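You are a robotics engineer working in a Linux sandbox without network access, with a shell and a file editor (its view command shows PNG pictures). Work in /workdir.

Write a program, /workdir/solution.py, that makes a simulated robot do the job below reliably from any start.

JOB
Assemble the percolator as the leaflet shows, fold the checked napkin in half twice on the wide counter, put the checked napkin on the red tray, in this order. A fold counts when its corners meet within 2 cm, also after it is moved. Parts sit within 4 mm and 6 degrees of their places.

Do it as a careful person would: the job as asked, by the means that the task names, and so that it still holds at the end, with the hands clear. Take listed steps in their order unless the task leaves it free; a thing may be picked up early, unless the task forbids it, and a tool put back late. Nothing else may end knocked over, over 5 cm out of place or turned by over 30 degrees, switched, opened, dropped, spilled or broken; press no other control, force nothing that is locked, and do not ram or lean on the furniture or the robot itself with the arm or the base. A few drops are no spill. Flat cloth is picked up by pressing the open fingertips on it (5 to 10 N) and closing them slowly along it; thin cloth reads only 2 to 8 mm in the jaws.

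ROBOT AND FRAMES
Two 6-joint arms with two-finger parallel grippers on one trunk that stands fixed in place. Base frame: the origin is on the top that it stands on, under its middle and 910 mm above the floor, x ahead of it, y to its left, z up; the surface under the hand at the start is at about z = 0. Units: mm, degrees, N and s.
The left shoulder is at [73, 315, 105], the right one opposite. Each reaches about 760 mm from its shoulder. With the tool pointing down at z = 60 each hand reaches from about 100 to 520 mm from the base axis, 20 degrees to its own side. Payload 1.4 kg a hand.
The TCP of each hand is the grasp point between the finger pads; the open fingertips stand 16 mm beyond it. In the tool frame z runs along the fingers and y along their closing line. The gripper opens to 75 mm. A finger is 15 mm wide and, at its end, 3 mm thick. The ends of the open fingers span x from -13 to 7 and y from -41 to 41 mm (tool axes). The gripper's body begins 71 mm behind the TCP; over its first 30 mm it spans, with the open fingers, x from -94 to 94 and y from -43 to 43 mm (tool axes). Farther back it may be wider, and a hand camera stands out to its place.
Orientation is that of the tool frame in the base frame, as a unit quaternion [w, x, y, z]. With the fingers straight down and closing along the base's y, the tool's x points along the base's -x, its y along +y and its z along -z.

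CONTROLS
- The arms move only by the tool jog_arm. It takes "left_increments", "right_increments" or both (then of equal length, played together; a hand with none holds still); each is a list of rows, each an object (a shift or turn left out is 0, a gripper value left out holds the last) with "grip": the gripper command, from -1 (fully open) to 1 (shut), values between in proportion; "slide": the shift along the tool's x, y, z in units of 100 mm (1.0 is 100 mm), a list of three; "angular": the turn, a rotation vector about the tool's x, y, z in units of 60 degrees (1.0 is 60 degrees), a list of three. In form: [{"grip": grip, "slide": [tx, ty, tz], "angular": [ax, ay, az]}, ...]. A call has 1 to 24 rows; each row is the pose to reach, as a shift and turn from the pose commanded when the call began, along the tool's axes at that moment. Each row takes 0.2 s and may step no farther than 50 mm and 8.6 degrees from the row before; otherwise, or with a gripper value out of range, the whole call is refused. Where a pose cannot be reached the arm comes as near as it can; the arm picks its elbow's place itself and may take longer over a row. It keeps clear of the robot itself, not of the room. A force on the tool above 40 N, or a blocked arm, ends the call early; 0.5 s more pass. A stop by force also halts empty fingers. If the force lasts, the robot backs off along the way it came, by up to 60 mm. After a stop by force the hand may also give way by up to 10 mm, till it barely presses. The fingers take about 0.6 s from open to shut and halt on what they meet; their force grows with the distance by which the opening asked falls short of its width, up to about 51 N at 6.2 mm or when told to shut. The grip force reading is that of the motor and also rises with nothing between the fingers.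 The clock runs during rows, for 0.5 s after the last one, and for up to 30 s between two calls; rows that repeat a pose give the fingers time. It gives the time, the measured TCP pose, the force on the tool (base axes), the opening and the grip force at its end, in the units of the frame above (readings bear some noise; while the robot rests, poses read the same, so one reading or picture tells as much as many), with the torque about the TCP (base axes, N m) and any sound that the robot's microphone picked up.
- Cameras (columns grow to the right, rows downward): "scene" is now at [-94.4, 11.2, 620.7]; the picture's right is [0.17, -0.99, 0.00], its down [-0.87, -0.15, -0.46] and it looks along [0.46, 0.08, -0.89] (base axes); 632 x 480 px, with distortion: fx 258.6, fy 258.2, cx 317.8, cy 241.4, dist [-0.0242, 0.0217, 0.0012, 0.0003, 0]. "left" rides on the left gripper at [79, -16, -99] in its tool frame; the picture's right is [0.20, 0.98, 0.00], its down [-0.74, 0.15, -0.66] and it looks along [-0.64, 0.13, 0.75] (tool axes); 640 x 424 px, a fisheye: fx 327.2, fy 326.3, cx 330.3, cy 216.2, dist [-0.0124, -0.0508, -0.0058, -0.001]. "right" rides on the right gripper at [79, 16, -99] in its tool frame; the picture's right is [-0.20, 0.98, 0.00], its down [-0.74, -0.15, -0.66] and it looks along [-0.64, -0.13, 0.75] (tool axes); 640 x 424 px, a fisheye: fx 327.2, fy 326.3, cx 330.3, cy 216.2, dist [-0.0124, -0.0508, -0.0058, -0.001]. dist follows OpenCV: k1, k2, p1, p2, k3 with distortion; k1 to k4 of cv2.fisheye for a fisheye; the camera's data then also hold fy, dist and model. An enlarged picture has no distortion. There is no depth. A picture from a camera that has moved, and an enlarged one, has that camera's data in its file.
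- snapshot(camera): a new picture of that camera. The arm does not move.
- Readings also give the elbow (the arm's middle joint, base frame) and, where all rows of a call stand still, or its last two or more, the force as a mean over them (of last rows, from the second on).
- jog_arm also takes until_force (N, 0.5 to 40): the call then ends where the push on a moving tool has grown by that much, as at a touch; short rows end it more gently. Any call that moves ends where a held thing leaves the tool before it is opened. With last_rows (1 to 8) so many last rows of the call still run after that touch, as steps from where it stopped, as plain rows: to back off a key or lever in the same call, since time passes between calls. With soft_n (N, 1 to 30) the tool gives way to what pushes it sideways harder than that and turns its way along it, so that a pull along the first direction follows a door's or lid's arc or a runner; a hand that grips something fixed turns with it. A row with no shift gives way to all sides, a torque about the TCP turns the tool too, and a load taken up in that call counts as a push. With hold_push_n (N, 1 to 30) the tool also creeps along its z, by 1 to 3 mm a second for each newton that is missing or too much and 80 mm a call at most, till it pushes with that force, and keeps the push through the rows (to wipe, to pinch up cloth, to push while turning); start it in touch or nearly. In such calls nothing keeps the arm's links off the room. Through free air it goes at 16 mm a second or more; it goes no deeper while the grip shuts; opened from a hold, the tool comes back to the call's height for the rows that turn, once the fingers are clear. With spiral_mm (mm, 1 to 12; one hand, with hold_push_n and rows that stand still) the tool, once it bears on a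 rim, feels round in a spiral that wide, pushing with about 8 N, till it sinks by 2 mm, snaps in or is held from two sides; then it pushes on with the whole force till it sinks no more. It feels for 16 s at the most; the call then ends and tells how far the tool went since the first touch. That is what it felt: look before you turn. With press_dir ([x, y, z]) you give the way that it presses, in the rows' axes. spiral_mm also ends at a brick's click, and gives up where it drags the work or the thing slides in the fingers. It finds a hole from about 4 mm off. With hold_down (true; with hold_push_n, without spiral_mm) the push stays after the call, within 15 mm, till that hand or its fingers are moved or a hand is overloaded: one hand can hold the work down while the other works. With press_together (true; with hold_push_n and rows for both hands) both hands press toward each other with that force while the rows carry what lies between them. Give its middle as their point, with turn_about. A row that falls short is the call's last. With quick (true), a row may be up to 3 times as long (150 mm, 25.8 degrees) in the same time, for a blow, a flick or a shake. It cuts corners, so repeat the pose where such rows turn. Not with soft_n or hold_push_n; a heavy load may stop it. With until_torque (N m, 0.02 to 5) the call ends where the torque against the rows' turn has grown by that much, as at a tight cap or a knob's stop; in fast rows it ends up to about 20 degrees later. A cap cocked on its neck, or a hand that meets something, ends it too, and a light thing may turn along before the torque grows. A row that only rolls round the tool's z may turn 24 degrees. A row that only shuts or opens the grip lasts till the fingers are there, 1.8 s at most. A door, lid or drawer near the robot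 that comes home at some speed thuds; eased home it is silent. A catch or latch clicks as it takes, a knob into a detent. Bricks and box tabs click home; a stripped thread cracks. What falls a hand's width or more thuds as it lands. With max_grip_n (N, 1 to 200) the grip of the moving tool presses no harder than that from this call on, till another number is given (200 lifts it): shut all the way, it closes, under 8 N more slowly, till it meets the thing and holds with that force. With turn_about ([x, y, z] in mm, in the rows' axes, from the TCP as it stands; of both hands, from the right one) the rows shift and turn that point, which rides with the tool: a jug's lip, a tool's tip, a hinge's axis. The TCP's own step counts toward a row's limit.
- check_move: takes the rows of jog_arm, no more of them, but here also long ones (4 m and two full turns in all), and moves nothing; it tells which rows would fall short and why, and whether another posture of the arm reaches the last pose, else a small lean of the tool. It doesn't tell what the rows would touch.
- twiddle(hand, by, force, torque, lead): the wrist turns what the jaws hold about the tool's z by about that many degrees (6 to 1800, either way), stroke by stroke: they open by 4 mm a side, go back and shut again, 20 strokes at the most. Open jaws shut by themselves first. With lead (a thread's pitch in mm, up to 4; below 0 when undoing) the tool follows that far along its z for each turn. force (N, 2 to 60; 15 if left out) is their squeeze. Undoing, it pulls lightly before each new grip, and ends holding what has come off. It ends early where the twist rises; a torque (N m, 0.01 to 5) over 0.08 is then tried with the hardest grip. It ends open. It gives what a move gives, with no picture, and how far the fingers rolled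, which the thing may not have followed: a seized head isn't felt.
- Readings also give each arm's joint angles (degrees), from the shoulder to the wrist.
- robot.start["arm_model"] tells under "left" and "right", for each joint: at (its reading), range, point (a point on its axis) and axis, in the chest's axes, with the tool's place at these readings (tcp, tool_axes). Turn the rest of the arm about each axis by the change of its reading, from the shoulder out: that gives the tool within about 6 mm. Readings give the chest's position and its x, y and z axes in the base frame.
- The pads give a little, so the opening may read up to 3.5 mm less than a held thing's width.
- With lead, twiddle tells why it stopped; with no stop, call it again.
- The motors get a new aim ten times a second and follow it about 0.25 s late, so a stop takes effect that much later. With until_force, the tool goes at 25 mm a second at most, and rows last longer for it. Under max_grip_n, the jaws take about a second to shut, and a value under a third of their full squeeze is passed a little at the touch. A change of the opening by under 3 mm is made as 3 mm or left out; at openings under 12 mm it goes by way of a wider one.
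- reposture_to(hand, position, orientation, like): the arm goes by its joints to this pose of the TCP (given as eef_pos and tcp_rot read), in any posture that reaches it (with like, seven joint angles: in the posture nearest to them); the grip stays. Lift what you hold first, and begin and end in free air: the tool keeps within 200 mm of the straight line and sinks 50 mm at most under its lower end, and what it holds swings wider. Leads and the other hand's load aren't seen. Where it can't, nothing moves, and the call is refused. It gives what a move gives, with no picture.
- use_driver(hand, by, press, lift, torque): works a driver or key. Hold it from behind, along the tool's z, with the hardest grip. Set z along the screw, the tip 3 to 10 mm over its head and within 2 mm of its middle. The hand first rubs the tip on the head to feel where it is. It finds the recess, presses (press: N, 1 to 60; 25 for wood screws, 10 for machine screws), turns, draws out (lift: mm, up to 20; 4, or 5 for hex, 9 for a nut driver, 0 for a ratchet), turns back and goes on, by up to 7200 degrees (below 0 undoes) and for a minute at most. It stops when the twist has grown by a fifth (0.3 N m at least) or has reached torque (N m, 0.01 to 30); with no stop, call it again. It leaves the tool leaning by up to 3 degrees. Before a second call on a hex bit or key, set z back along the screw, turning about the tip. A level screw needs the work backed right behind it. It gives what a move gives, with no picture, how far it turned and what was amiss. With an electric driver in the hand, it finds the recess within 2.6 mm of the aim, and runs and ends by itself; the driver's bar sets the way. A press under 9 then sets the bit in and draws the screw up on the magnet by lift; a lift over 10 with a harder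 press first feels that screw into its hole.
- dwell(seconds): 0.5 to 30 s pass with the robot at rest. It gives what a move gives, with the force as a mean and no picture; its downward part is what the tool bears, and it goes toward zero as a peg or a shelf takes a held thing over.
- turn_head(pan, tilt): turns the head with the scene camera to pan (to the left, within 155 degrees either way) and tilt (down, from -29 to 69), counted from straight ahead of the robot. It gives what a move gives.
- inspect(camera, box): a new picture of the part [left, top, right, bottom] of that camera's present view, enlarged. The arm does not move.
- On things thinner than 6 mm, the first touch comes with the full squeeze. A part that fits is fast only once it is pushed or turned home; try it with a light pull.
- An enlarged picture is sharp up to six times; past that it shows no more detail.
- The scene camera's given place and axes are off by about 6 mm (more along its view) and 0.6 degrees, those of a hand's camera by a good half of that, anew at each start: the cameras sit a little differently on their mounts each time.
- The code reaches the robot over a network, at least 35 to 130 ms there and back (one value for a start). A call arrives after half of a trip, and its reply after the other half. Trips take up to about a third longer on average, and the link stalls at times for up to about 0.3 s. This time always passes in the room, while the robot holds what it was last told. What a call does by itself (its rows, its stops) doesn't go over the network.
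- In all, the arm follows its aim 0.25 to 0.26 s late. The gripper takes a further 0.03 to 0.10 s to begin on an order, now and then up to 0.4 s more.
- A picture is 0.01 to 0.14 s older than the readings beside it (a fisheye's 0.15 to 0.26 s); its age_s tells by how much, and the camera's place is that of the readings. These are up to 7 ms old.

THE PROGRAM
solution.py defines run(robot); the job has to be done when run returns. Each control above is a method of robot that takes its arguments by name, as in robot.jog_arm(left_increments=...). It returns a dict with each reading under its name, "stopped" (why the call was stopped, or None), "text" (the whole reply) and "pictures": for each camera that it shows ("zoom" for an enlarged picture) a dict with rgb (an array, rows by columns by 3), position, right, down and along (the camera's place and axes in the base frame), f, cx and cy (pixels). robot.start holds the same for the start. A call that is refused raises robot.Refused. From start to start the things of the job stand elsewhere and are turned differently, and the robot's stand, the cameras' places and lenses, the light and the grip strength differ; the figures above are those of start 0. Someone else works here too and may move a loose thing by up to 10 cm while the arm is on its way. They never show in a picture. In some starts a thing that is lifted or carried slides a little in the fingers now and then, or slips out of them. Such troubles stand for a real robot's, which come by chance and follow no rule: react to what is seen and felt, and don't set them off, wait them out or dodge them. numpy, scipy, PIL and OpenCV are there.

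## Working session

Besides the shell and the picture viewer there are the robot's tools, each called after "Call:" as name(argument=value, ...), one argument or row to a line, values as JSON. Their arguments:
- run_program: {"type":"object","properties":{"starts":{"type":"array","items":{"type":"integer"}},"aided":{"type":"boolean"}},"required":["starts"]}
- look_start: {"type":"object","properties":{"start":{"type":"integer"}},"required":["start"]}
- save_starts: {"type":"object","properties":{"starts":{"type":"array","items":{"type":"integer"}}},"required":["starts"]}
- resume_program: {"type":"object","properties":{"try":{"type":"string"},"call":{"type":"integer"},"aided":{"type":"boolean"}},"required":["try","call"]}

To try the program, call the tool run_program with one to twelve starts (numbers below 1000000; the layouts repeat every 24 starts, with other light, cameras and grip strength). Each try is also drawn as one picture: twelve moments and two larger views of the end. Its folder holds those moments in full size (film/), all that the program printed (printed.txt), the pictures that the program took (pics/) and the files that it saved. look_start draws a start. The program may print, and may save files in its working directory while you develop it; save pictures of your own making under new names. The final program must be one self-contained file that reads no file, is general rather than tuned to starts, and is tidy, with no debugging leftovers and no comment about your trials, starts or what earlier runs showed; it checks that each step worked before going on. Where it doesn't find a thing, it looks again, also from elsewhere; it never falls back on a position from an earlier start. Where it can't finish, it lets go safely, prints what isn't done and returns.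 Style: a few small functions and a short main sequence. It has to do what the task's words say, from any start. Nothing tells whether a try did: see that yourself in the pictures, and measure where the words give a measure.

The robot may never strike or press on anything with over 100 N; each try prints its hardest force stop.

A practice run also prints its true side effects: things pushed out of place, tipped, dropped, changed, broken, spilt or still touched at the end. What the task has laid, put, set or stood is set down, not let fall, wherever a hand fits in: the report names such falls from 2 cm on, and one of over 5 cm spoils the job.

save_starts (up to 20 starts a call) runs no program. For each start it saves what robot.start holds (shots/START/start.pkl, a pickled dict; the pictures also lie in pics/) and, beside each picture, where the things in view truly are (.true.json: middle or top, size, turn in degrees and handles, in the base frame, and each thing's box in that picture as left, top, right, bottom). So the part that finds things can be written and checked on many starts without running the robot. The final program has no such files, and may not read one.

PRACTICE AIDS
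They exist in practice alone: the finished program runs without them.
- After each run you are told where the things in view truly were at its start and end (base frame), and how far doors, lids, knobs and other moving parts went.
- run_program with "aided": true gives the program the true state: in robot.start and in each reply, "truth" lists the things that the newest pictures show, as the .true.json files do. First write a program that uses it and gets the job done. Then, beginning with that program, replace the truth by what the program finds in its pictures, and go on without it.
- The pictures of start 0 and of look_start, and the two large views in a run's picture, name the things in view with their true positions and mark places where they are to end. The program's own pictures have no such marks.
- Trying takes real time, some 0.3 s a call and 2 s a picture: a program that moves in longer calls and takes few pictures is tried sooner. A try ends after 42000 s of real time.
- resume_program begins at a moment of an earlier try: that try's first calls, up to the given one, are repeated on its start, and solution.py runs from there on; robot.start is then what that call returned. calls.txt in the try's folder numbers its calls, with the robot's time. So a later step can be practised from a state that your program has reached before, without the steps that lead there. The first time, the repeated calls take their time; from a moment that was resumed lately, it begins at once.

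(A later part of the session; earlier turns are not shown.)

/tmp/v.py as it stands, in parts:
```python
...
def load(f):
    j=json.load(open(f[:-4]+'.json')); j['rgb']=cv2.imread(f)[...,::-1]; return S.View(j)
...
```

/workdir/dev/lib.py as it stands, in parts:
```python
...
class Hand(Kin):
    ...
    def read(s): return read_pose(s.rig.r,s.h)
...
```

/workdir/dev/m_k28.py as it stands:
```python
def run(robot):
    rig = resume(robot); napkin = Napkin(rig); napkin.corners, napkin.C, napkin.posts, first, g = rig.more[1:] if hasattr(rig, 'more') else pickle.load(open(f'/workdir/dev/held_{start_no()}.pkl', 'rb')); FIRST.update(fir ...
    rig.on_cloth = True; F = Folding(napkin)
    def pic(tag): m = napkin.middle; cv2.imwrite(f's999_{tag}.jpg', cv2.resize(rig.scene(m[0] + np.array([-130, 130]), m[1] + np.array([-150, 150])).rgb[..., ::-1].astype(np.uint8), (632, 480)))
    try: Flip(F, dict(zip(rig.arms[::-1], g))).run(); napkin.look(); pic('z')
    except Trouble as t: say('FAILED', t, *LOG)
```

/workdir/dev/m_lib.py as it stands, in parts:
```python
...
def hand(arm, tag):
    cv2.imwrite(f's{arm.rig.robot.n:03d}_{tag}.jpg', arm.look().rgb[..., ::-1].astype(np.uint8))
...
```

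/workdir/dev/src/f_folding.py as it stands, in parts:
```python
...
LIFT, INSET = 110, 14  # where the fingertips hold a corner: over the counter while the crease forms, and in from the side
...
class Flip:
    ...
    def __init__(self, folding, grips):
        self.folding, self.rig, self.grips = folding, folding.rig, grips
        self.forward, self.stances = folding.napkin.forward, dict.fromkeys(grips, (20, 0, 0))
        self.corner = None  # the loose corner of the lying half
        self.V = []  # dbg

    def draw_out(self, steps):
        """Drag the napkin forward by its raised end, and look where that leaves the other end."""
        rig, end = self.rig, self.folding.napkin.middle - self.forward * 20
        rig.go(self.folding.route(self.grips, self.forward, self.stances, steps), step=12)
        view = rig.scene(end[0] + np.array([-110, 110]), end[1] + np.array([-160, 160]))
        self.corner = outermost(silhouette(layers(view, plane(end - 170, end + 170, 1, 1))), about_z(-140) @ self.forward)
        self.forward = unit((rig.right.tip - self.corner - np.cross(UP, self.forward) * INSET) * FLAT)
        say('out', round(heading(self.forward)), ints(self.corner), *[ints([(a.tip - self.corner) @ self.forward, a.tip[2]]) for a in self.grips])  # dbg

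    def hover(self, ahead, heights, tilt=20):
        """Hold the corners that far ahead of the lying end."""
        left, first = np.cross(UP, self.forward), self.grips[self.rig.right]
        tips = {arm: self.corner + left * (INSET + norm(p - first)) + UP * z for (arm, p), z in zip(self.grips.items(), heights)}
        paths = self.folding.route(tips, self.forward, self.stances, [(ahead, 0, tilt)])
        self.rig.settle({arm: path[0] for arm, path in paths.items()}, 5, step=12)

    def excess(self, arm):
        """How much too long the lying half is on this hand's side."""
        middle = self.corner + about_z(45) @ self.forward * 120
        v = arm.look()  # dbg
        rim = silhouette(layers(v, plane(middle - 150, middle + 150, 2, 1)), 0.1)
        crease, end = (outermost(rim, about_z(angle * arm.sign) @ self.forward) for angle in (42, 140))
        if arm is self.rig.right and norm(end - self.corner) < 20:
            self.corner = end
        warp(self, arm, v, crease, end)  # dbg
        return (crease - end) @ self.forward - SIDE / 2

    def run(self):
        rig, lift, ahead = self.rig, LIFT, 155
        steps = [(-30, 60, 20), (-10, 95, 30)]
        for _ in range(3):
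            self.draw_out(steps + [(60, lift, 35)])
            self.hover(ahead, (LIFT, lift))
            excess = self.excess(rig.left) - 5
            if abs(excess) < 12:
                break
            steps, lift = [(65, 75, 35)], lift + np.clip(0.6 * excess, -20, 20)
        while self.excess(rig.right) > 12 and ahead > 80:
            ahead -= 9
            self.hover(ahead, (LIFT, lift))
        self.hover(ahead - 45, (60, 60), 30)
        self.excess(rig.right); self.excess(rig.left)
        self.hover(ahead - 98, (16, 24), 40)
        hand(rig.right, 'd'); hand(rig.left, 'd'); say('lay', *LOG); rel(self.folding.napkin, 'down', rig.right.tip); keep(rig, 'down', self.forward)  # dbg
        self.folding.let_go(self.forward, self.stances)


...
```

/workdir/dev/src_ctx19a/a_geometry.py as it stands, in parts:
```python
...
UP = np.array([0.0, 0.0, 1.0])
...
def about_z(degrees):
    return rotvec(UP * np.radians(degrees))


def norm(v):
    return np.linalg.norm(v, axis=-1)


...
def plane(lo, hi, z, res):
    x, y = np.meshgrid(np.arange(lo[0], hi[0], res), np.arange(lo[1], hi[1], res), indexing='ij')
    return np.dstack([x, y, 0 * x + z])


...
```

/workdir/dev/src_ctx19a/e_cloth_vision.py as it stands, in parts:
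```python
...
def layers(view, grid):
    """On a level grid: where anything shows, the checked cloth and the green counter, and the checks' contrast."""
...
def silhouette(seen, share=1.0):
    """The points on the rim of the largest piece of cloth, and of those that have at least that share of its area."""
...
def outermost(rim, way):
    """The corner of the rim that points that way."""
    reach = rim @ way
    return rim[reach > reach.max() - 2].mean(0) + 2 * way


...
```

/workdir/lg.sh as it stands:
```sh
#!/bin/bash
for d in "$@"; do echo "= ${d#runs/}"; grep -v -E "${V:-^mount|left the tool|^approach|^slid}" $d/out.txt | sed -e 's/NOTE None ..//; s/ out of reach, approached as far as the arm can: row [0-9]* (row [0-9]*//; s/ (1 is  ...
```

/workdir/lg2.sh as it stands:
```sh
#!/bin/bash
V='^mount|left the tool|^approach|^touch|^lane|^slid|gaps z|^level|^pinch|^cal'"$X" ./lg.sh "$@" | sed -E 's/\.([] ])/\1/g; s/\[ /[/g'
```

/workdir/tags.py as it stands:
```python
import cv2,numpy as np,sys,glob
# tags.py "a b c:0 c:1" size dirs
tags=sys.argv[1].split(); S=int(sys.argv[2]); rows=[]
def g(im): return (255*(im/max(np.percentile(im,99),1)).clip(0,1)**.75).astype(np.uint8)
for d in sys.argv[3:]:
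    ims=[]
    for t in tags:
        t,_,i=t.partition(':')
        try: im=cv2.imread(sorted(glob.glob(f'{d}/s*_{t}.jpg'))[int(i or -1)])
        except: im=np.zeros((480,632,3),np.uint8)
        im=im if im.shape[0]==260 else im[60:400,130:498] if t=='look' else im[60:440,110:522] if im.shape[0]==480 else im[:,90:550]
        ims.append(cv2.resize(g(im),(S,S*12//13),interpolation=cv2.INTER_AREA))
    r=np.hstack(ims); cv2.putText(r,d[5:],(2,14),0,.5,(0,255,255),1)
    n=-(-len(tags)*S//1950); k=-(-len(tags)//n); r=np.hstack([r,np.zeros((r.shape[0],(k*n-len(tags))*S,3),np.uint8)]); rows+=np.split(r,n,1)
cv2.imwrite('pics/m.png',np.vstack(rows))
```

Call:
resume_program(
  try="136_start7",
  call=211,
  aided=true,
)

```text
start 7: the program ran to its end; ended at 310 s after 32 calls; force stops 0; side effects: none; picture: runs/138_start7/film.png
truly, at the start (base frame, mm): percolator middle [326.0, 106.0, 58.0], turned -173.0 degrees; pump stem middle [414.0, 278.0, 56.0], turned -81.0 degrees; coil spring middle [348.0, 333.0, 12.0], turned -81.0 degrees; coffee strainer middle [400.0, 404.0, 22.0], turned -81.0 degrees; spreader disc middle [270.0, 384.0, 10.0], turned -81.0 degrees; percolator lid middle [297.0, 262.0, 24.0], turned -81.0 degrees; checked napkin middle [375.0, -177.0, 0.0], its own corners [[173.0, -30.0, 1.0], [229.0, -368.0, 1.0], [568.0, -318.0, 1.0], [511.0, 20.0, 1.0]], 100% lying open; wide counter top [400.0, 70.0, 0.0], turned -90.0 degrees; red tray top [345.0, 328.0, 4.0], turned -81.0 degrees; red tray middle [345.0, 328.0, 6.0], turned -81.0 degrees; microwave door middle [481.0, -493.0, 144.0], turned to 0.0 degrees (shut 0.0, open 100.0); microwave time dial middle [236.0, -468.0, 149.0], turned to 0.0 degrees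 (shut 0.0, open 330.0); microwave stop button middle [258.0, -477.0, 47.0], slid to -0.0 (shut 0.0, open 2.0); percolator leaflet middle [659.0, 262.0, 133.0], turned -88.0 degrees; microwave start button middle [214.0, -477.0, 47.0], slid to -0.0 (shut 0.0, open 2.0); microwave turntable middle [472.0, -663.0, 49.0], turned to 0.0 degrees (shut 0.0, open 90.0)
truly, at the end (base frame, mm): percolator middle [326.0, 106.0, 58.0], turned -173.0 degrees; pump stem middle [414.0, 278.0, 56.0], turned -81.0 degrees; coil spring middle [348.0, 333.0, 12.0], turned -81.0 degrees; coffee strainer middle [400.0, 404.0, 22.0], turned -81.0 degrees; spreader disc middle [270.0, 384.0, 10.0], turned -81.0 degrees; percolator lid middle [297.0, 262.0, 24.0], turned -81.0 degrees; checked napkin middle [331.0, -122.0, 6.0], its own corners [[266.0, -180.0, 3.0], [257.0, -217.0, 1.0], [250.0, -217.0, 1.0], [248.0, -169.0, 3.0]], 27% lying open; wide counter top [400.0, 70.0, 0.0], turned -90.0 degrees; red tray top [345.0, 328.0, 4.0], turned -81.0 degrees; microwave time dial middle [236.0, -468.0, 149.0], turned to 0.0 degrees (shut 0.0, open 330.0); microwave door middle [481.0, -493.0, 144.0], turned to -0.0 degrees (shut 0.0, open 100.0); microwave stop button middle [258.0, -477.0, 47.0], slid to -0.0 (shut 0.0, open 2.0); microwave start button middle [214.0, -477.0, 47.0], slid to -0.0 (shut 0.0, open 2.0); red tray middle [345.0, 328.0, 6.0], turned -81.0 degrees; glass dish middle [425.0, -678.0, 296.0], turned 180.0 degrees
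truly, parts that move: microwave door turns from 0 (shut) to 100 (open) degrees: 0 at the start, 0 to 0 on the way, -0 at the end; microwave time dial turns from 0 (shut) to 330 (open) degrees: 0 at the start, 0 to 0 on the way, 0 at the end; microwave stop button slides from 0 (shut) to 2 (open) mm: -0 at the start, -0 to -0 on the way, -0 at the end; microwave start button slides from 0 (shut) to 2 (open) mm: -0 at the start, -0 to -0 on the way, -0 at the end; microwave turntable turns from 0 (shut) to 90 (open) degrees: 0 at the start, 0 to 0 on the way, 0 at the end; toaster cancel button slides from 0 (shut) to 2 (open) mm: -0 at the start, -0 to -0 on the way, -0 at the end; toaster browning dial turns from 0 (shut) to 250 (open) degrees: 100 at the start, 100 to 100 on the way, 100 at the end
```

```bash
cd /workdir; ./lg2.sh runs/138*; python3 tags.py "L:0 R:0 R:-3 R:-2 R:-1 L:-1 d:0 d:1 e z" 260 runs/138*
```

```text
= 138_start7
out 3 [271,-247,0] [246,115] [256,115]
out 4 [278,-249,0] [238,121] [248,120]
out 4 [286,-249,0] [228,130] [238,136]
lay l155/112:199 l155/126:196 l155/135:196 r149/112:177 r110/60:190 l111/61:198
down [[130,-6,23],[136,-18,31],[175,-23,0],[181,-25,1]] [123 0 16] # 26
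look [346 -117] 3 [176 163] gaps 38 40 21 7 49 48 [[11,15],[1,-21],[-6,-21],[-6,27]] z 33 # 31
```

View /workdir/pics/m.png

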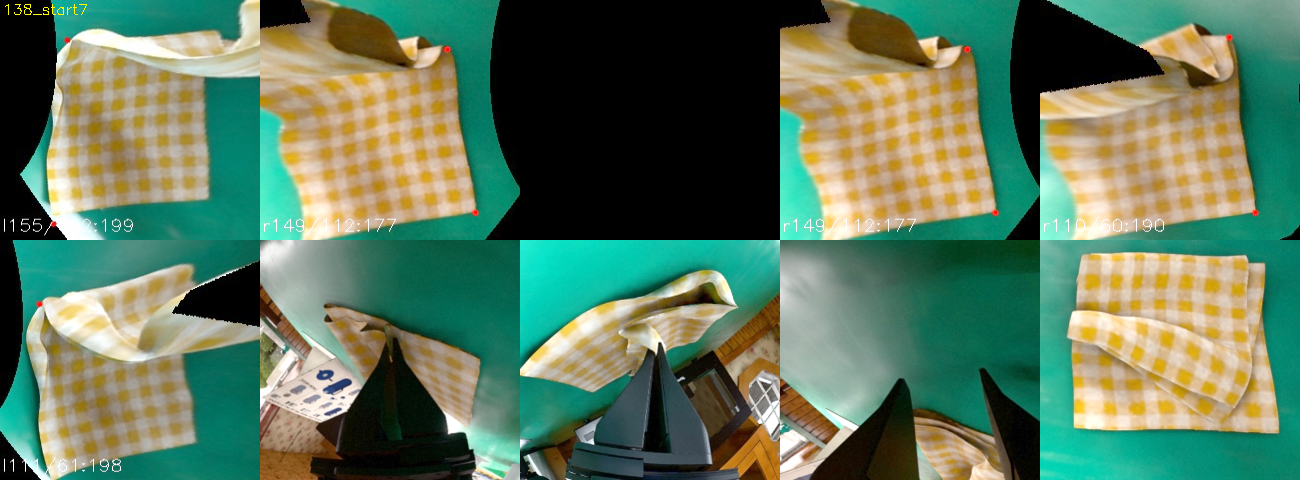

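```bash
cd /workdir && grep NOTE runs/138*/out.txt | cut -c1-200; tail -12 runs/138*/calls.txt; python3 -c "
import pickle;print(pickle.load(open('dev/held_7.pkl','rb'))[3])"; python3 - <<'E'
import cv2,glob,numpy as np
fs=sorted(glob.glob('/workdir/runs/138_start7/film/*')); print([f.split('/')[-1] for f in fs])
ims=[cv2.imread(f) for f in fs[-6:-1]]; ims=[cv2.resize(i[90:300,290:520],(380,340)) for i in ims]
ps=sorted(glob.glob('/workdir/runs/138_start7/pics/*.png'))[-5:]
cv2.imwrite('/workdir/pics/m.png',np.vstack([np.hstack(ims),np.hstack([cv2.resize(cv2.imread(p),(380,280)) for p in ps])]))
E
```

```text
232 296.1 s snapshot
233 296.1 s snapshot
234 298.7 s jog_arm
235 299.4 s jog_arm
236 299.5 s snapshot
237 299.5 s snapshot
238 300.7 s jog_arm
239 300.7 s inspect
240 306.4 s jog_arm
241 309.4 s jog_arm
242 309.5 s inspect
243 309.6 s inspect
{'map': array([17.64223241, 20.34231982, -0.        ]), 'tool': array([[ -0.43313096,  -0.08260093,   3.91009159],
       [  4.91226612,   1.13334657, -11.83627947]])}
['00_260s.png', '01_260s.png', '02_278s.png', '03_278s.png', '04_278s.png', '05_278s.png', '06_295s.png', '07_295s.png', '08_295s.png', '09_295s.png', '10_310s.png', '11_310s.png']
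```

View /workdir/pics/m.png

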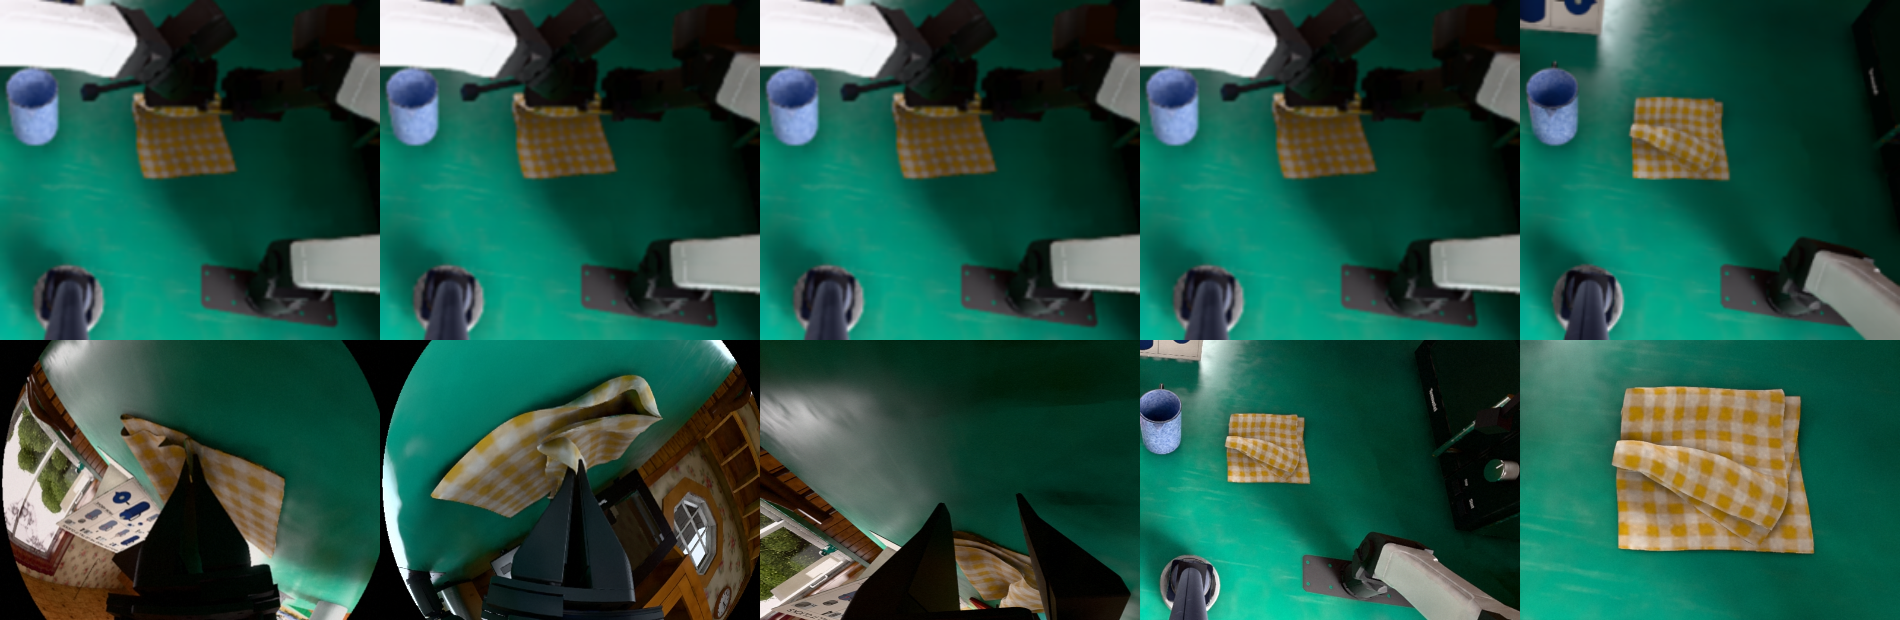

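```bash
cd /workdir && python3 - <<'E'
p='dev/src/f_folding.py'; s=open(p).read()
s=s.replace("""        self.corner = None  # the loose corner of the lying half
""","""        self.corner = self.hem = None  # of the lying half: its loose corner, and the way from there to the other one
""")
s=s.replace("""        self.corner = outermost(silhouette(layers(view, plane(end - 170, end + 170, 1, 1))), about_z(-140) @ self.forward)
""","""        rim = silhouette(layers(view, plane(end - 170, end + 170, 1, 1)))
        self.corner = outermost(rim, about_z(-140) @ self.forward)
        self.hem = outermost(rim, about_z(140) @ self.forward) - self.corner
""")
s=s.replace("""        crease, end = (outermost(rim, about_z(angle * arm.sign) @ self.forward) for angle in (42, 140))
        if arm is self.rig.right and norm(end - self.corner) < 20:
            self.corner = end
""","""        crease, end = (outermost(rim, about_z(angle) @ self.forward) for angle in (42 * arm.sign, -140))
        end = end if norm(end - self.corner) < 25 else self.corner
        if arm is self.rig.right:
            self.corner = end
        else:
            end = end + self.hem
""")
s=s.replace("rig, lift, ahead = self.rig, LIFT, 155","rig, lift, ahead = self.rig, LIFT, 122")
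open(p,'w').write(s)
E
cp dev/cal_7_pre2.pkl dev/cal_7.pkl; python3 dev/build.py dev/m_k28.py
```

```text
1658 lines
```

Call:
resume_program(
  try="136_start7",
  call=211,
  aided=true,
)

```text
start 7: the program ran to its end; ended at 291 s after 23 calls; force stops 0; side effects: none; picture: runs/139_start7/film.png
truly, at the start (base frame, mm): percolator middle [326.0, 106.0, 58.0], turned -173.0 degrees; pump stem middle [414.0, 278.0, 56.0], turned -81.0 degrees; coil spring middle [348.0, 333.0, 12.0], turned -81.0 degrees; coffee strainer middle [400.0, 404.0, 22.0], turned -81.0 degrees; spreader disc middle [270.0, 384.0, 10.0], turned -81.0 degrees; percolator lid middle [297.0, 262.0, 24.0], turned -81.0 degrees; checked napkin middle [375.0, -177.0, 0.0], its own corners [[173.0, -30.0, 1.0], [229.0, -368.0, 1.0], [568.0, -318.0, 1.0], [511.0, 20.0, 1.0]], 100% lying open; wide counter top [400.0, 70.0, 0.0], turned -90.0 degrees; red tray top [345.0, 328.0, 4.0], turned -81.0 degrees; red tray middle [345.0, 328.0, 6.0], turned -81.0 degrees; microwave door middle [481.0, -493.0, 144.0], turned to 0.0 degrees (shut 0.0, open 100.0); microwave time dial middle [236.0, -468.0, 149.0], turned to 0.0 degrees (shut 0.0, open 330.0); microwave stop button middle [258.0, -477.0, 47.0], slid to -0.0 (shut 0.0, open 2.0); percolator leaflet middle [659.0, 262.0, 133.0], turned -88.0 degrees; microwave start button middle [214.0, -477.0, 47.0], slid to -0.0 (shut 0.0, open 2.0); microwave turntable middle [472.0, -663.0, 49.0], turned to 0.0 degrees (shut 0.0, open 90.0)
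truly, at the end (base frame, mm): percolator middle [326.0, 106.0, 58.0], turned -173.0 degrees; pump stem middle [414.0, 278.0, 56.0], turned -81.0 degrees; coil spring middle [348.0, 333.0, 12.0], turned -81.0 degrees; coffee strainer middle [400.0, 404.0, 22.0], turned -81.0 degrees; spreader disc middle [270.0, 384.0, 10.0], turned -81.0 degrees; percolator lid middle [297.0, 262.0, 24.0], turned -81.0 degrees; checked napkin middle [308.0, -166.0, 6.0], its own corners [[218.0, -235.0, 2.0], [259.0, -257.0, 1.0], [252.0, -258.0, 2.0], [207.0, -229.0, 1.0]], 27% lying open; wide counter top [400.0, 70.0, 0.0], turned -90.0 degrees; red tray top [345.0, 328.0, 4.0], turned -81.0 degrees; microwave time dial middle [236.0, -468.0, 149.0], turned to 0.0 degrees (shut 0.0, open 330.0); microwave door middle [481.0, -493.0, 144.0], turned to -0.0 degrees (shut 0.0, open 100.0); microwave stop button middle [258.0, -477.0, 47.0], slid to -0.0 (shut 0.0, open 2.0); microwave start button middle [214.0, -477.0, 47.0], slid to -0.0 (shut 0.0, open 2.0); red tray middle [345.0, 328.0, 6.0], turned -81.0 degrees; glass dish middle [425.0, -678.0, 296.0], turned 180.0 degrees
truly, parts that move: microwave door turns from 0 (shut) to 100 (open) degrees: 0 at the start, 0 to 0 on the way, -0 at the end; microwave time dial turns from 0 (shut) to 330 (open) degrees: 0 at the start, 0 to 0 on the way, 0 at the end; microwave stop button slides from 0 (shut) to 2 (open) mm: -0 at the start, -0 to -0 on the way, -0 at the end; microwave start button slides from 0 (shut) to 2 (open) mm: -0 at the start, -0 to -0 on the way, -0 at the end; microwave turntable turns from 0 (shut) to 90 (open) degrees: 0 at the start, 0 to 0 on the way, 0 at the end; toaster cancel button slides from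 0 (shut) to 2 (open) mm: -0 at the start, -0 to -0 on the way, -0 at the end; toaster browning dial turns from 0 (shut) to 250 (open) degrees: 100 at the start, 100 to 100 on the way, 100 at the end
```

```bash
cd /workdir; ./lg2.sh runs/139*; python3 tags.py "L:0 R:0 R:-3 R:-2 R:-1 L:-1 d:0 d:1 e z" 260 runs/139*
```

```text
= 139_start7
out 3 [270,-246,0] [247,115] [257,115]
lay l120/112:165 r121/111:157 r75/59:160 l77/63:156
down [[183,-6,26],[190,-19,34],[191,-19,0],[198,-19,1]] [177 -1 18] # 17
look [326 -157] -3 [181 165] gaps 47 41 13 7 59 54 [[-17,9],[26,-11],[19,-12],[-28,14]] z 41 # 22
```

View /workdir/pics/m.png

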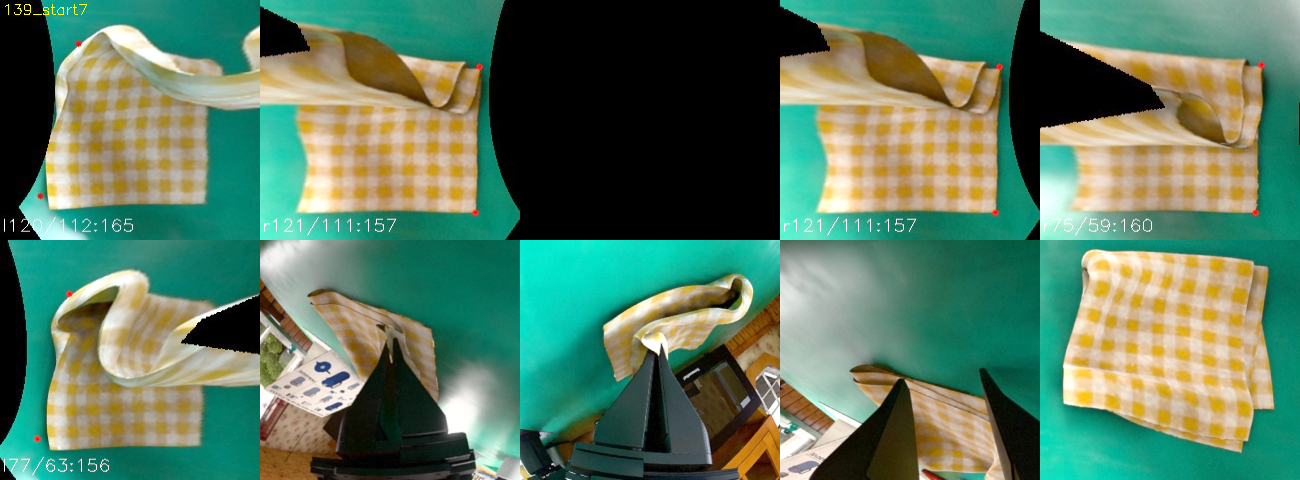

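```bash
cd /workdir && python3 - <<'E'
p='dev/src/f_folding.py'; s=open(p).read()
s=s.replace("""            self.corner = end
        else:""","""            self.corner, beside = end, (rim - crease) @ np.cross(UP, self.forward) < 45
            crease = rim[beside][np.argmax(rim[beside] @ self.forward)]
        else:""")
a=s.index("        rig, lift, ahead = self.rig, LIFT, 122"); b=s.index("        hand(rig.right, 'd')")
s=s[:a]+'''        rig, lift, ahead = self.rig, LIFT, 155
        steps = [(-30, 60, 20), (-10, 95, 30)]
        for _ in range(3):
            self.draw_out(steps + [(60, lift, 35)])
            self.hover(ahead, (LIFT, lift))
            excess = self.excess(rig.left)
            if abs(excess) < 14:
                break
            steps, lift = [(65, 75, 35)], lift + np.clip(0.6 * excess, -20, 20)
        for _ in range(12):
            excess = self.excess(rig.right)
            if -3 < excess < 14 or ahead < 80:
                break
            if excess < 0:
                self.hover(ahead + 70, (LIFT - 10, lift))
            ahead += 25 if excess < 0 else -10
            self.hover(ahead, (LIFT, lift))
        self.hover(ahead / 2 + 10, (60, 64), 30)
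        self.excess(rig.right); self.excess(rig.left)
        self.hover(12, (16, 24), 40)
'''+s[b:]
open(p,'w').write(s)
E
cp dev/cal_7_pre2.pkl dev/cal_7.pkl; python3 dev/build.py dev/m_k28.py
```

```text
1664 lines
```

Call:
resume_program(
  try="136_start7",
  call=211,
  aided=true,
)

```text
start 7: the program ran to its end; ended at 301 s after 28 calls; force stops 0; side effects: none; picture: runs/140_start7/film.png
truly, at the start (base frame, mm): percolator middle [326.0, 106.0, 58.0], turned -173.0 degrees; pump stem middle [414.0, 278.0, 56.0], turned -81.0 degrees; coil spring middle [348.0, 333.0, 12.0], turned -81.0 degrees; coffee strainer middle [400.0, 404.0, 22.0], turned -81.0 degrees; spreader disc middle [270.0, 384.0, 10.0], turned -81.0 degrees; percolator lid middle [297.0, 262.0, 24.0], turned -81.0 degrees; checked napkin middle [375.0, -177.0, 0.0], its own corners [[173.0, -30.0, 1.0], [229.0, -368.0, 1.0], [568.0, -318.0, 1.0], [511.0, 20.0, 1.0]], 100% lying open; wide counter top [400.0, 70.0, 0.0], turned -90.0 degrees; red tray top [345.0, 328.0, 4.0], turned -81.0 degrees; red tray middle [345.0, 328.0, 6.0], turned -81.0 degrees; microwave door middle [481.0, -493.0, 144.0], turned to 0.0 degrees (shut 0.0, open 100.0); microwave time dial middle [236.0, -468.0, 149.0], turned to 0.0 degrees (shut 0.0, open 330.0); microwave stop button middle [258.0, -477.0, 47.0], slid to -0.0 (shut 0.0, open 2.0); percolator leaflet middle [659.0, 262.0, 133.0], turned -88.0 degrees; microwave start button middle [214.0, -477.0, 47.0], slid to -0.0 (shut 0.0, open 2.0); microwave turntable middle [472.0, -663.0, 49.0], turned to 0.0 degrees (shut 0.0, open 90.0)
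truly, at the end (base frame, mm): percolator middle [326.0, 106.0, 58.0], turned -173.0 degrees; pump stem middle [414.0, 278.0, 56.0], turned -81.0 degrees; coil spring middle [348.0, 333.0, 12.0], turned -81.0 degrees; coffee strainer middle [400.0, 404.0, 22.0], turned -81.0 degrees; spreader disc middle [270.0, 384.0, 10.0], turned -81.0 degrees; percolator lid middle [297.0, 262.0, 24.0], turned -81.0 degrees; checked napkin middle [288.0, -131.0, 7.0], its own corners [[206.0, -184.0, 2.0], [243.0, -229.0, 1.0], [236.0, -230.0, 2.0], [190.0, -183.0, 1.0]], 25% lying open; wide counter top [400.0, 70.0, 0.0], turned -90.0 degrees; red tray top [345.0, 328.0, 4.0], turned -81.0 degrees; microwave time dial middle [236.0, -468.0, 149.0], turned to 0.0 degrees (shut 0.0, open 330.0); microwave door middle [481.0, -493.0, 144.0], turned to -0.0 degrees (shut 0.0, open 100.0); microwave stop button middle [258.0, -477.0, 47.0], slid to -0.0 (shut 0.0, open 2.0); microwave start button middle [214.0, -477.0, 47.0], slid to -0.0 (shut 0.0, open 2.0); red tray middle [345.0, 328.0, 6.0], turned -81.0 degrees; glass dish middle [425.0, -678.0, 296.0], turned 180.0 degrees
truly, parts that move: microwave door turns from 0 (shut) to 100 (open) degrees: 0 at the start, 0 to 0 on the way, -0 at the end; microwave time dial turns from 0 (shut) to 330 (open) degrees: 0 at the start, 0 to 0 on the way, 0 at the end; microwave stop button slides from 0 (shut) to 2 (open) mm: -0 at the start, -0 to -0 on the way, -0 at the end; microwave start button slides from 0 (shut) to 2 (open) mm: -0 at the start, -0 to -0 on the way, -0 at the end; microwave turntable turns from 0 (shut) to 90 (open) degrees: 0 at the start, 0 to 0 on the way, 0 at the end; toaster cancel button slides from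 0 (shut) to 2 (open) mm: -0 at the start, -0 to -0 on the way, -0 at the end; toaster browning dial turns from 0 (shut) to 250 (open) degrees: 100 at the start, 100 to 100 on the way, 100 at the end
```

```bash
cd /workdir; ./lg2.sh runs/140*; python3 tags.py "L:0 R:0 R:-3 R:-2 R:-1 L:-1 d:0 d:1 e z" 260 runs/140*
```

```text
= 140_start7
out 2 [269,-246,0] [247,115] [257,115]
out 3 [271,-248,0] [245,100] [254,100]
lay l154/115:157 l156/104:177 r156/112:180 r88/62:177 l86/65:173
down [[195,-12,26],[202,-25,35],[191,-26,0],[198,-29,1]] [188 -7 19] # 22
look [305 -128] 6 [170 166] gaps 58 55 16 7 70 66 [[-10,24],[22,-25],[15,-25],[-26,26]] z 44 # 27
```

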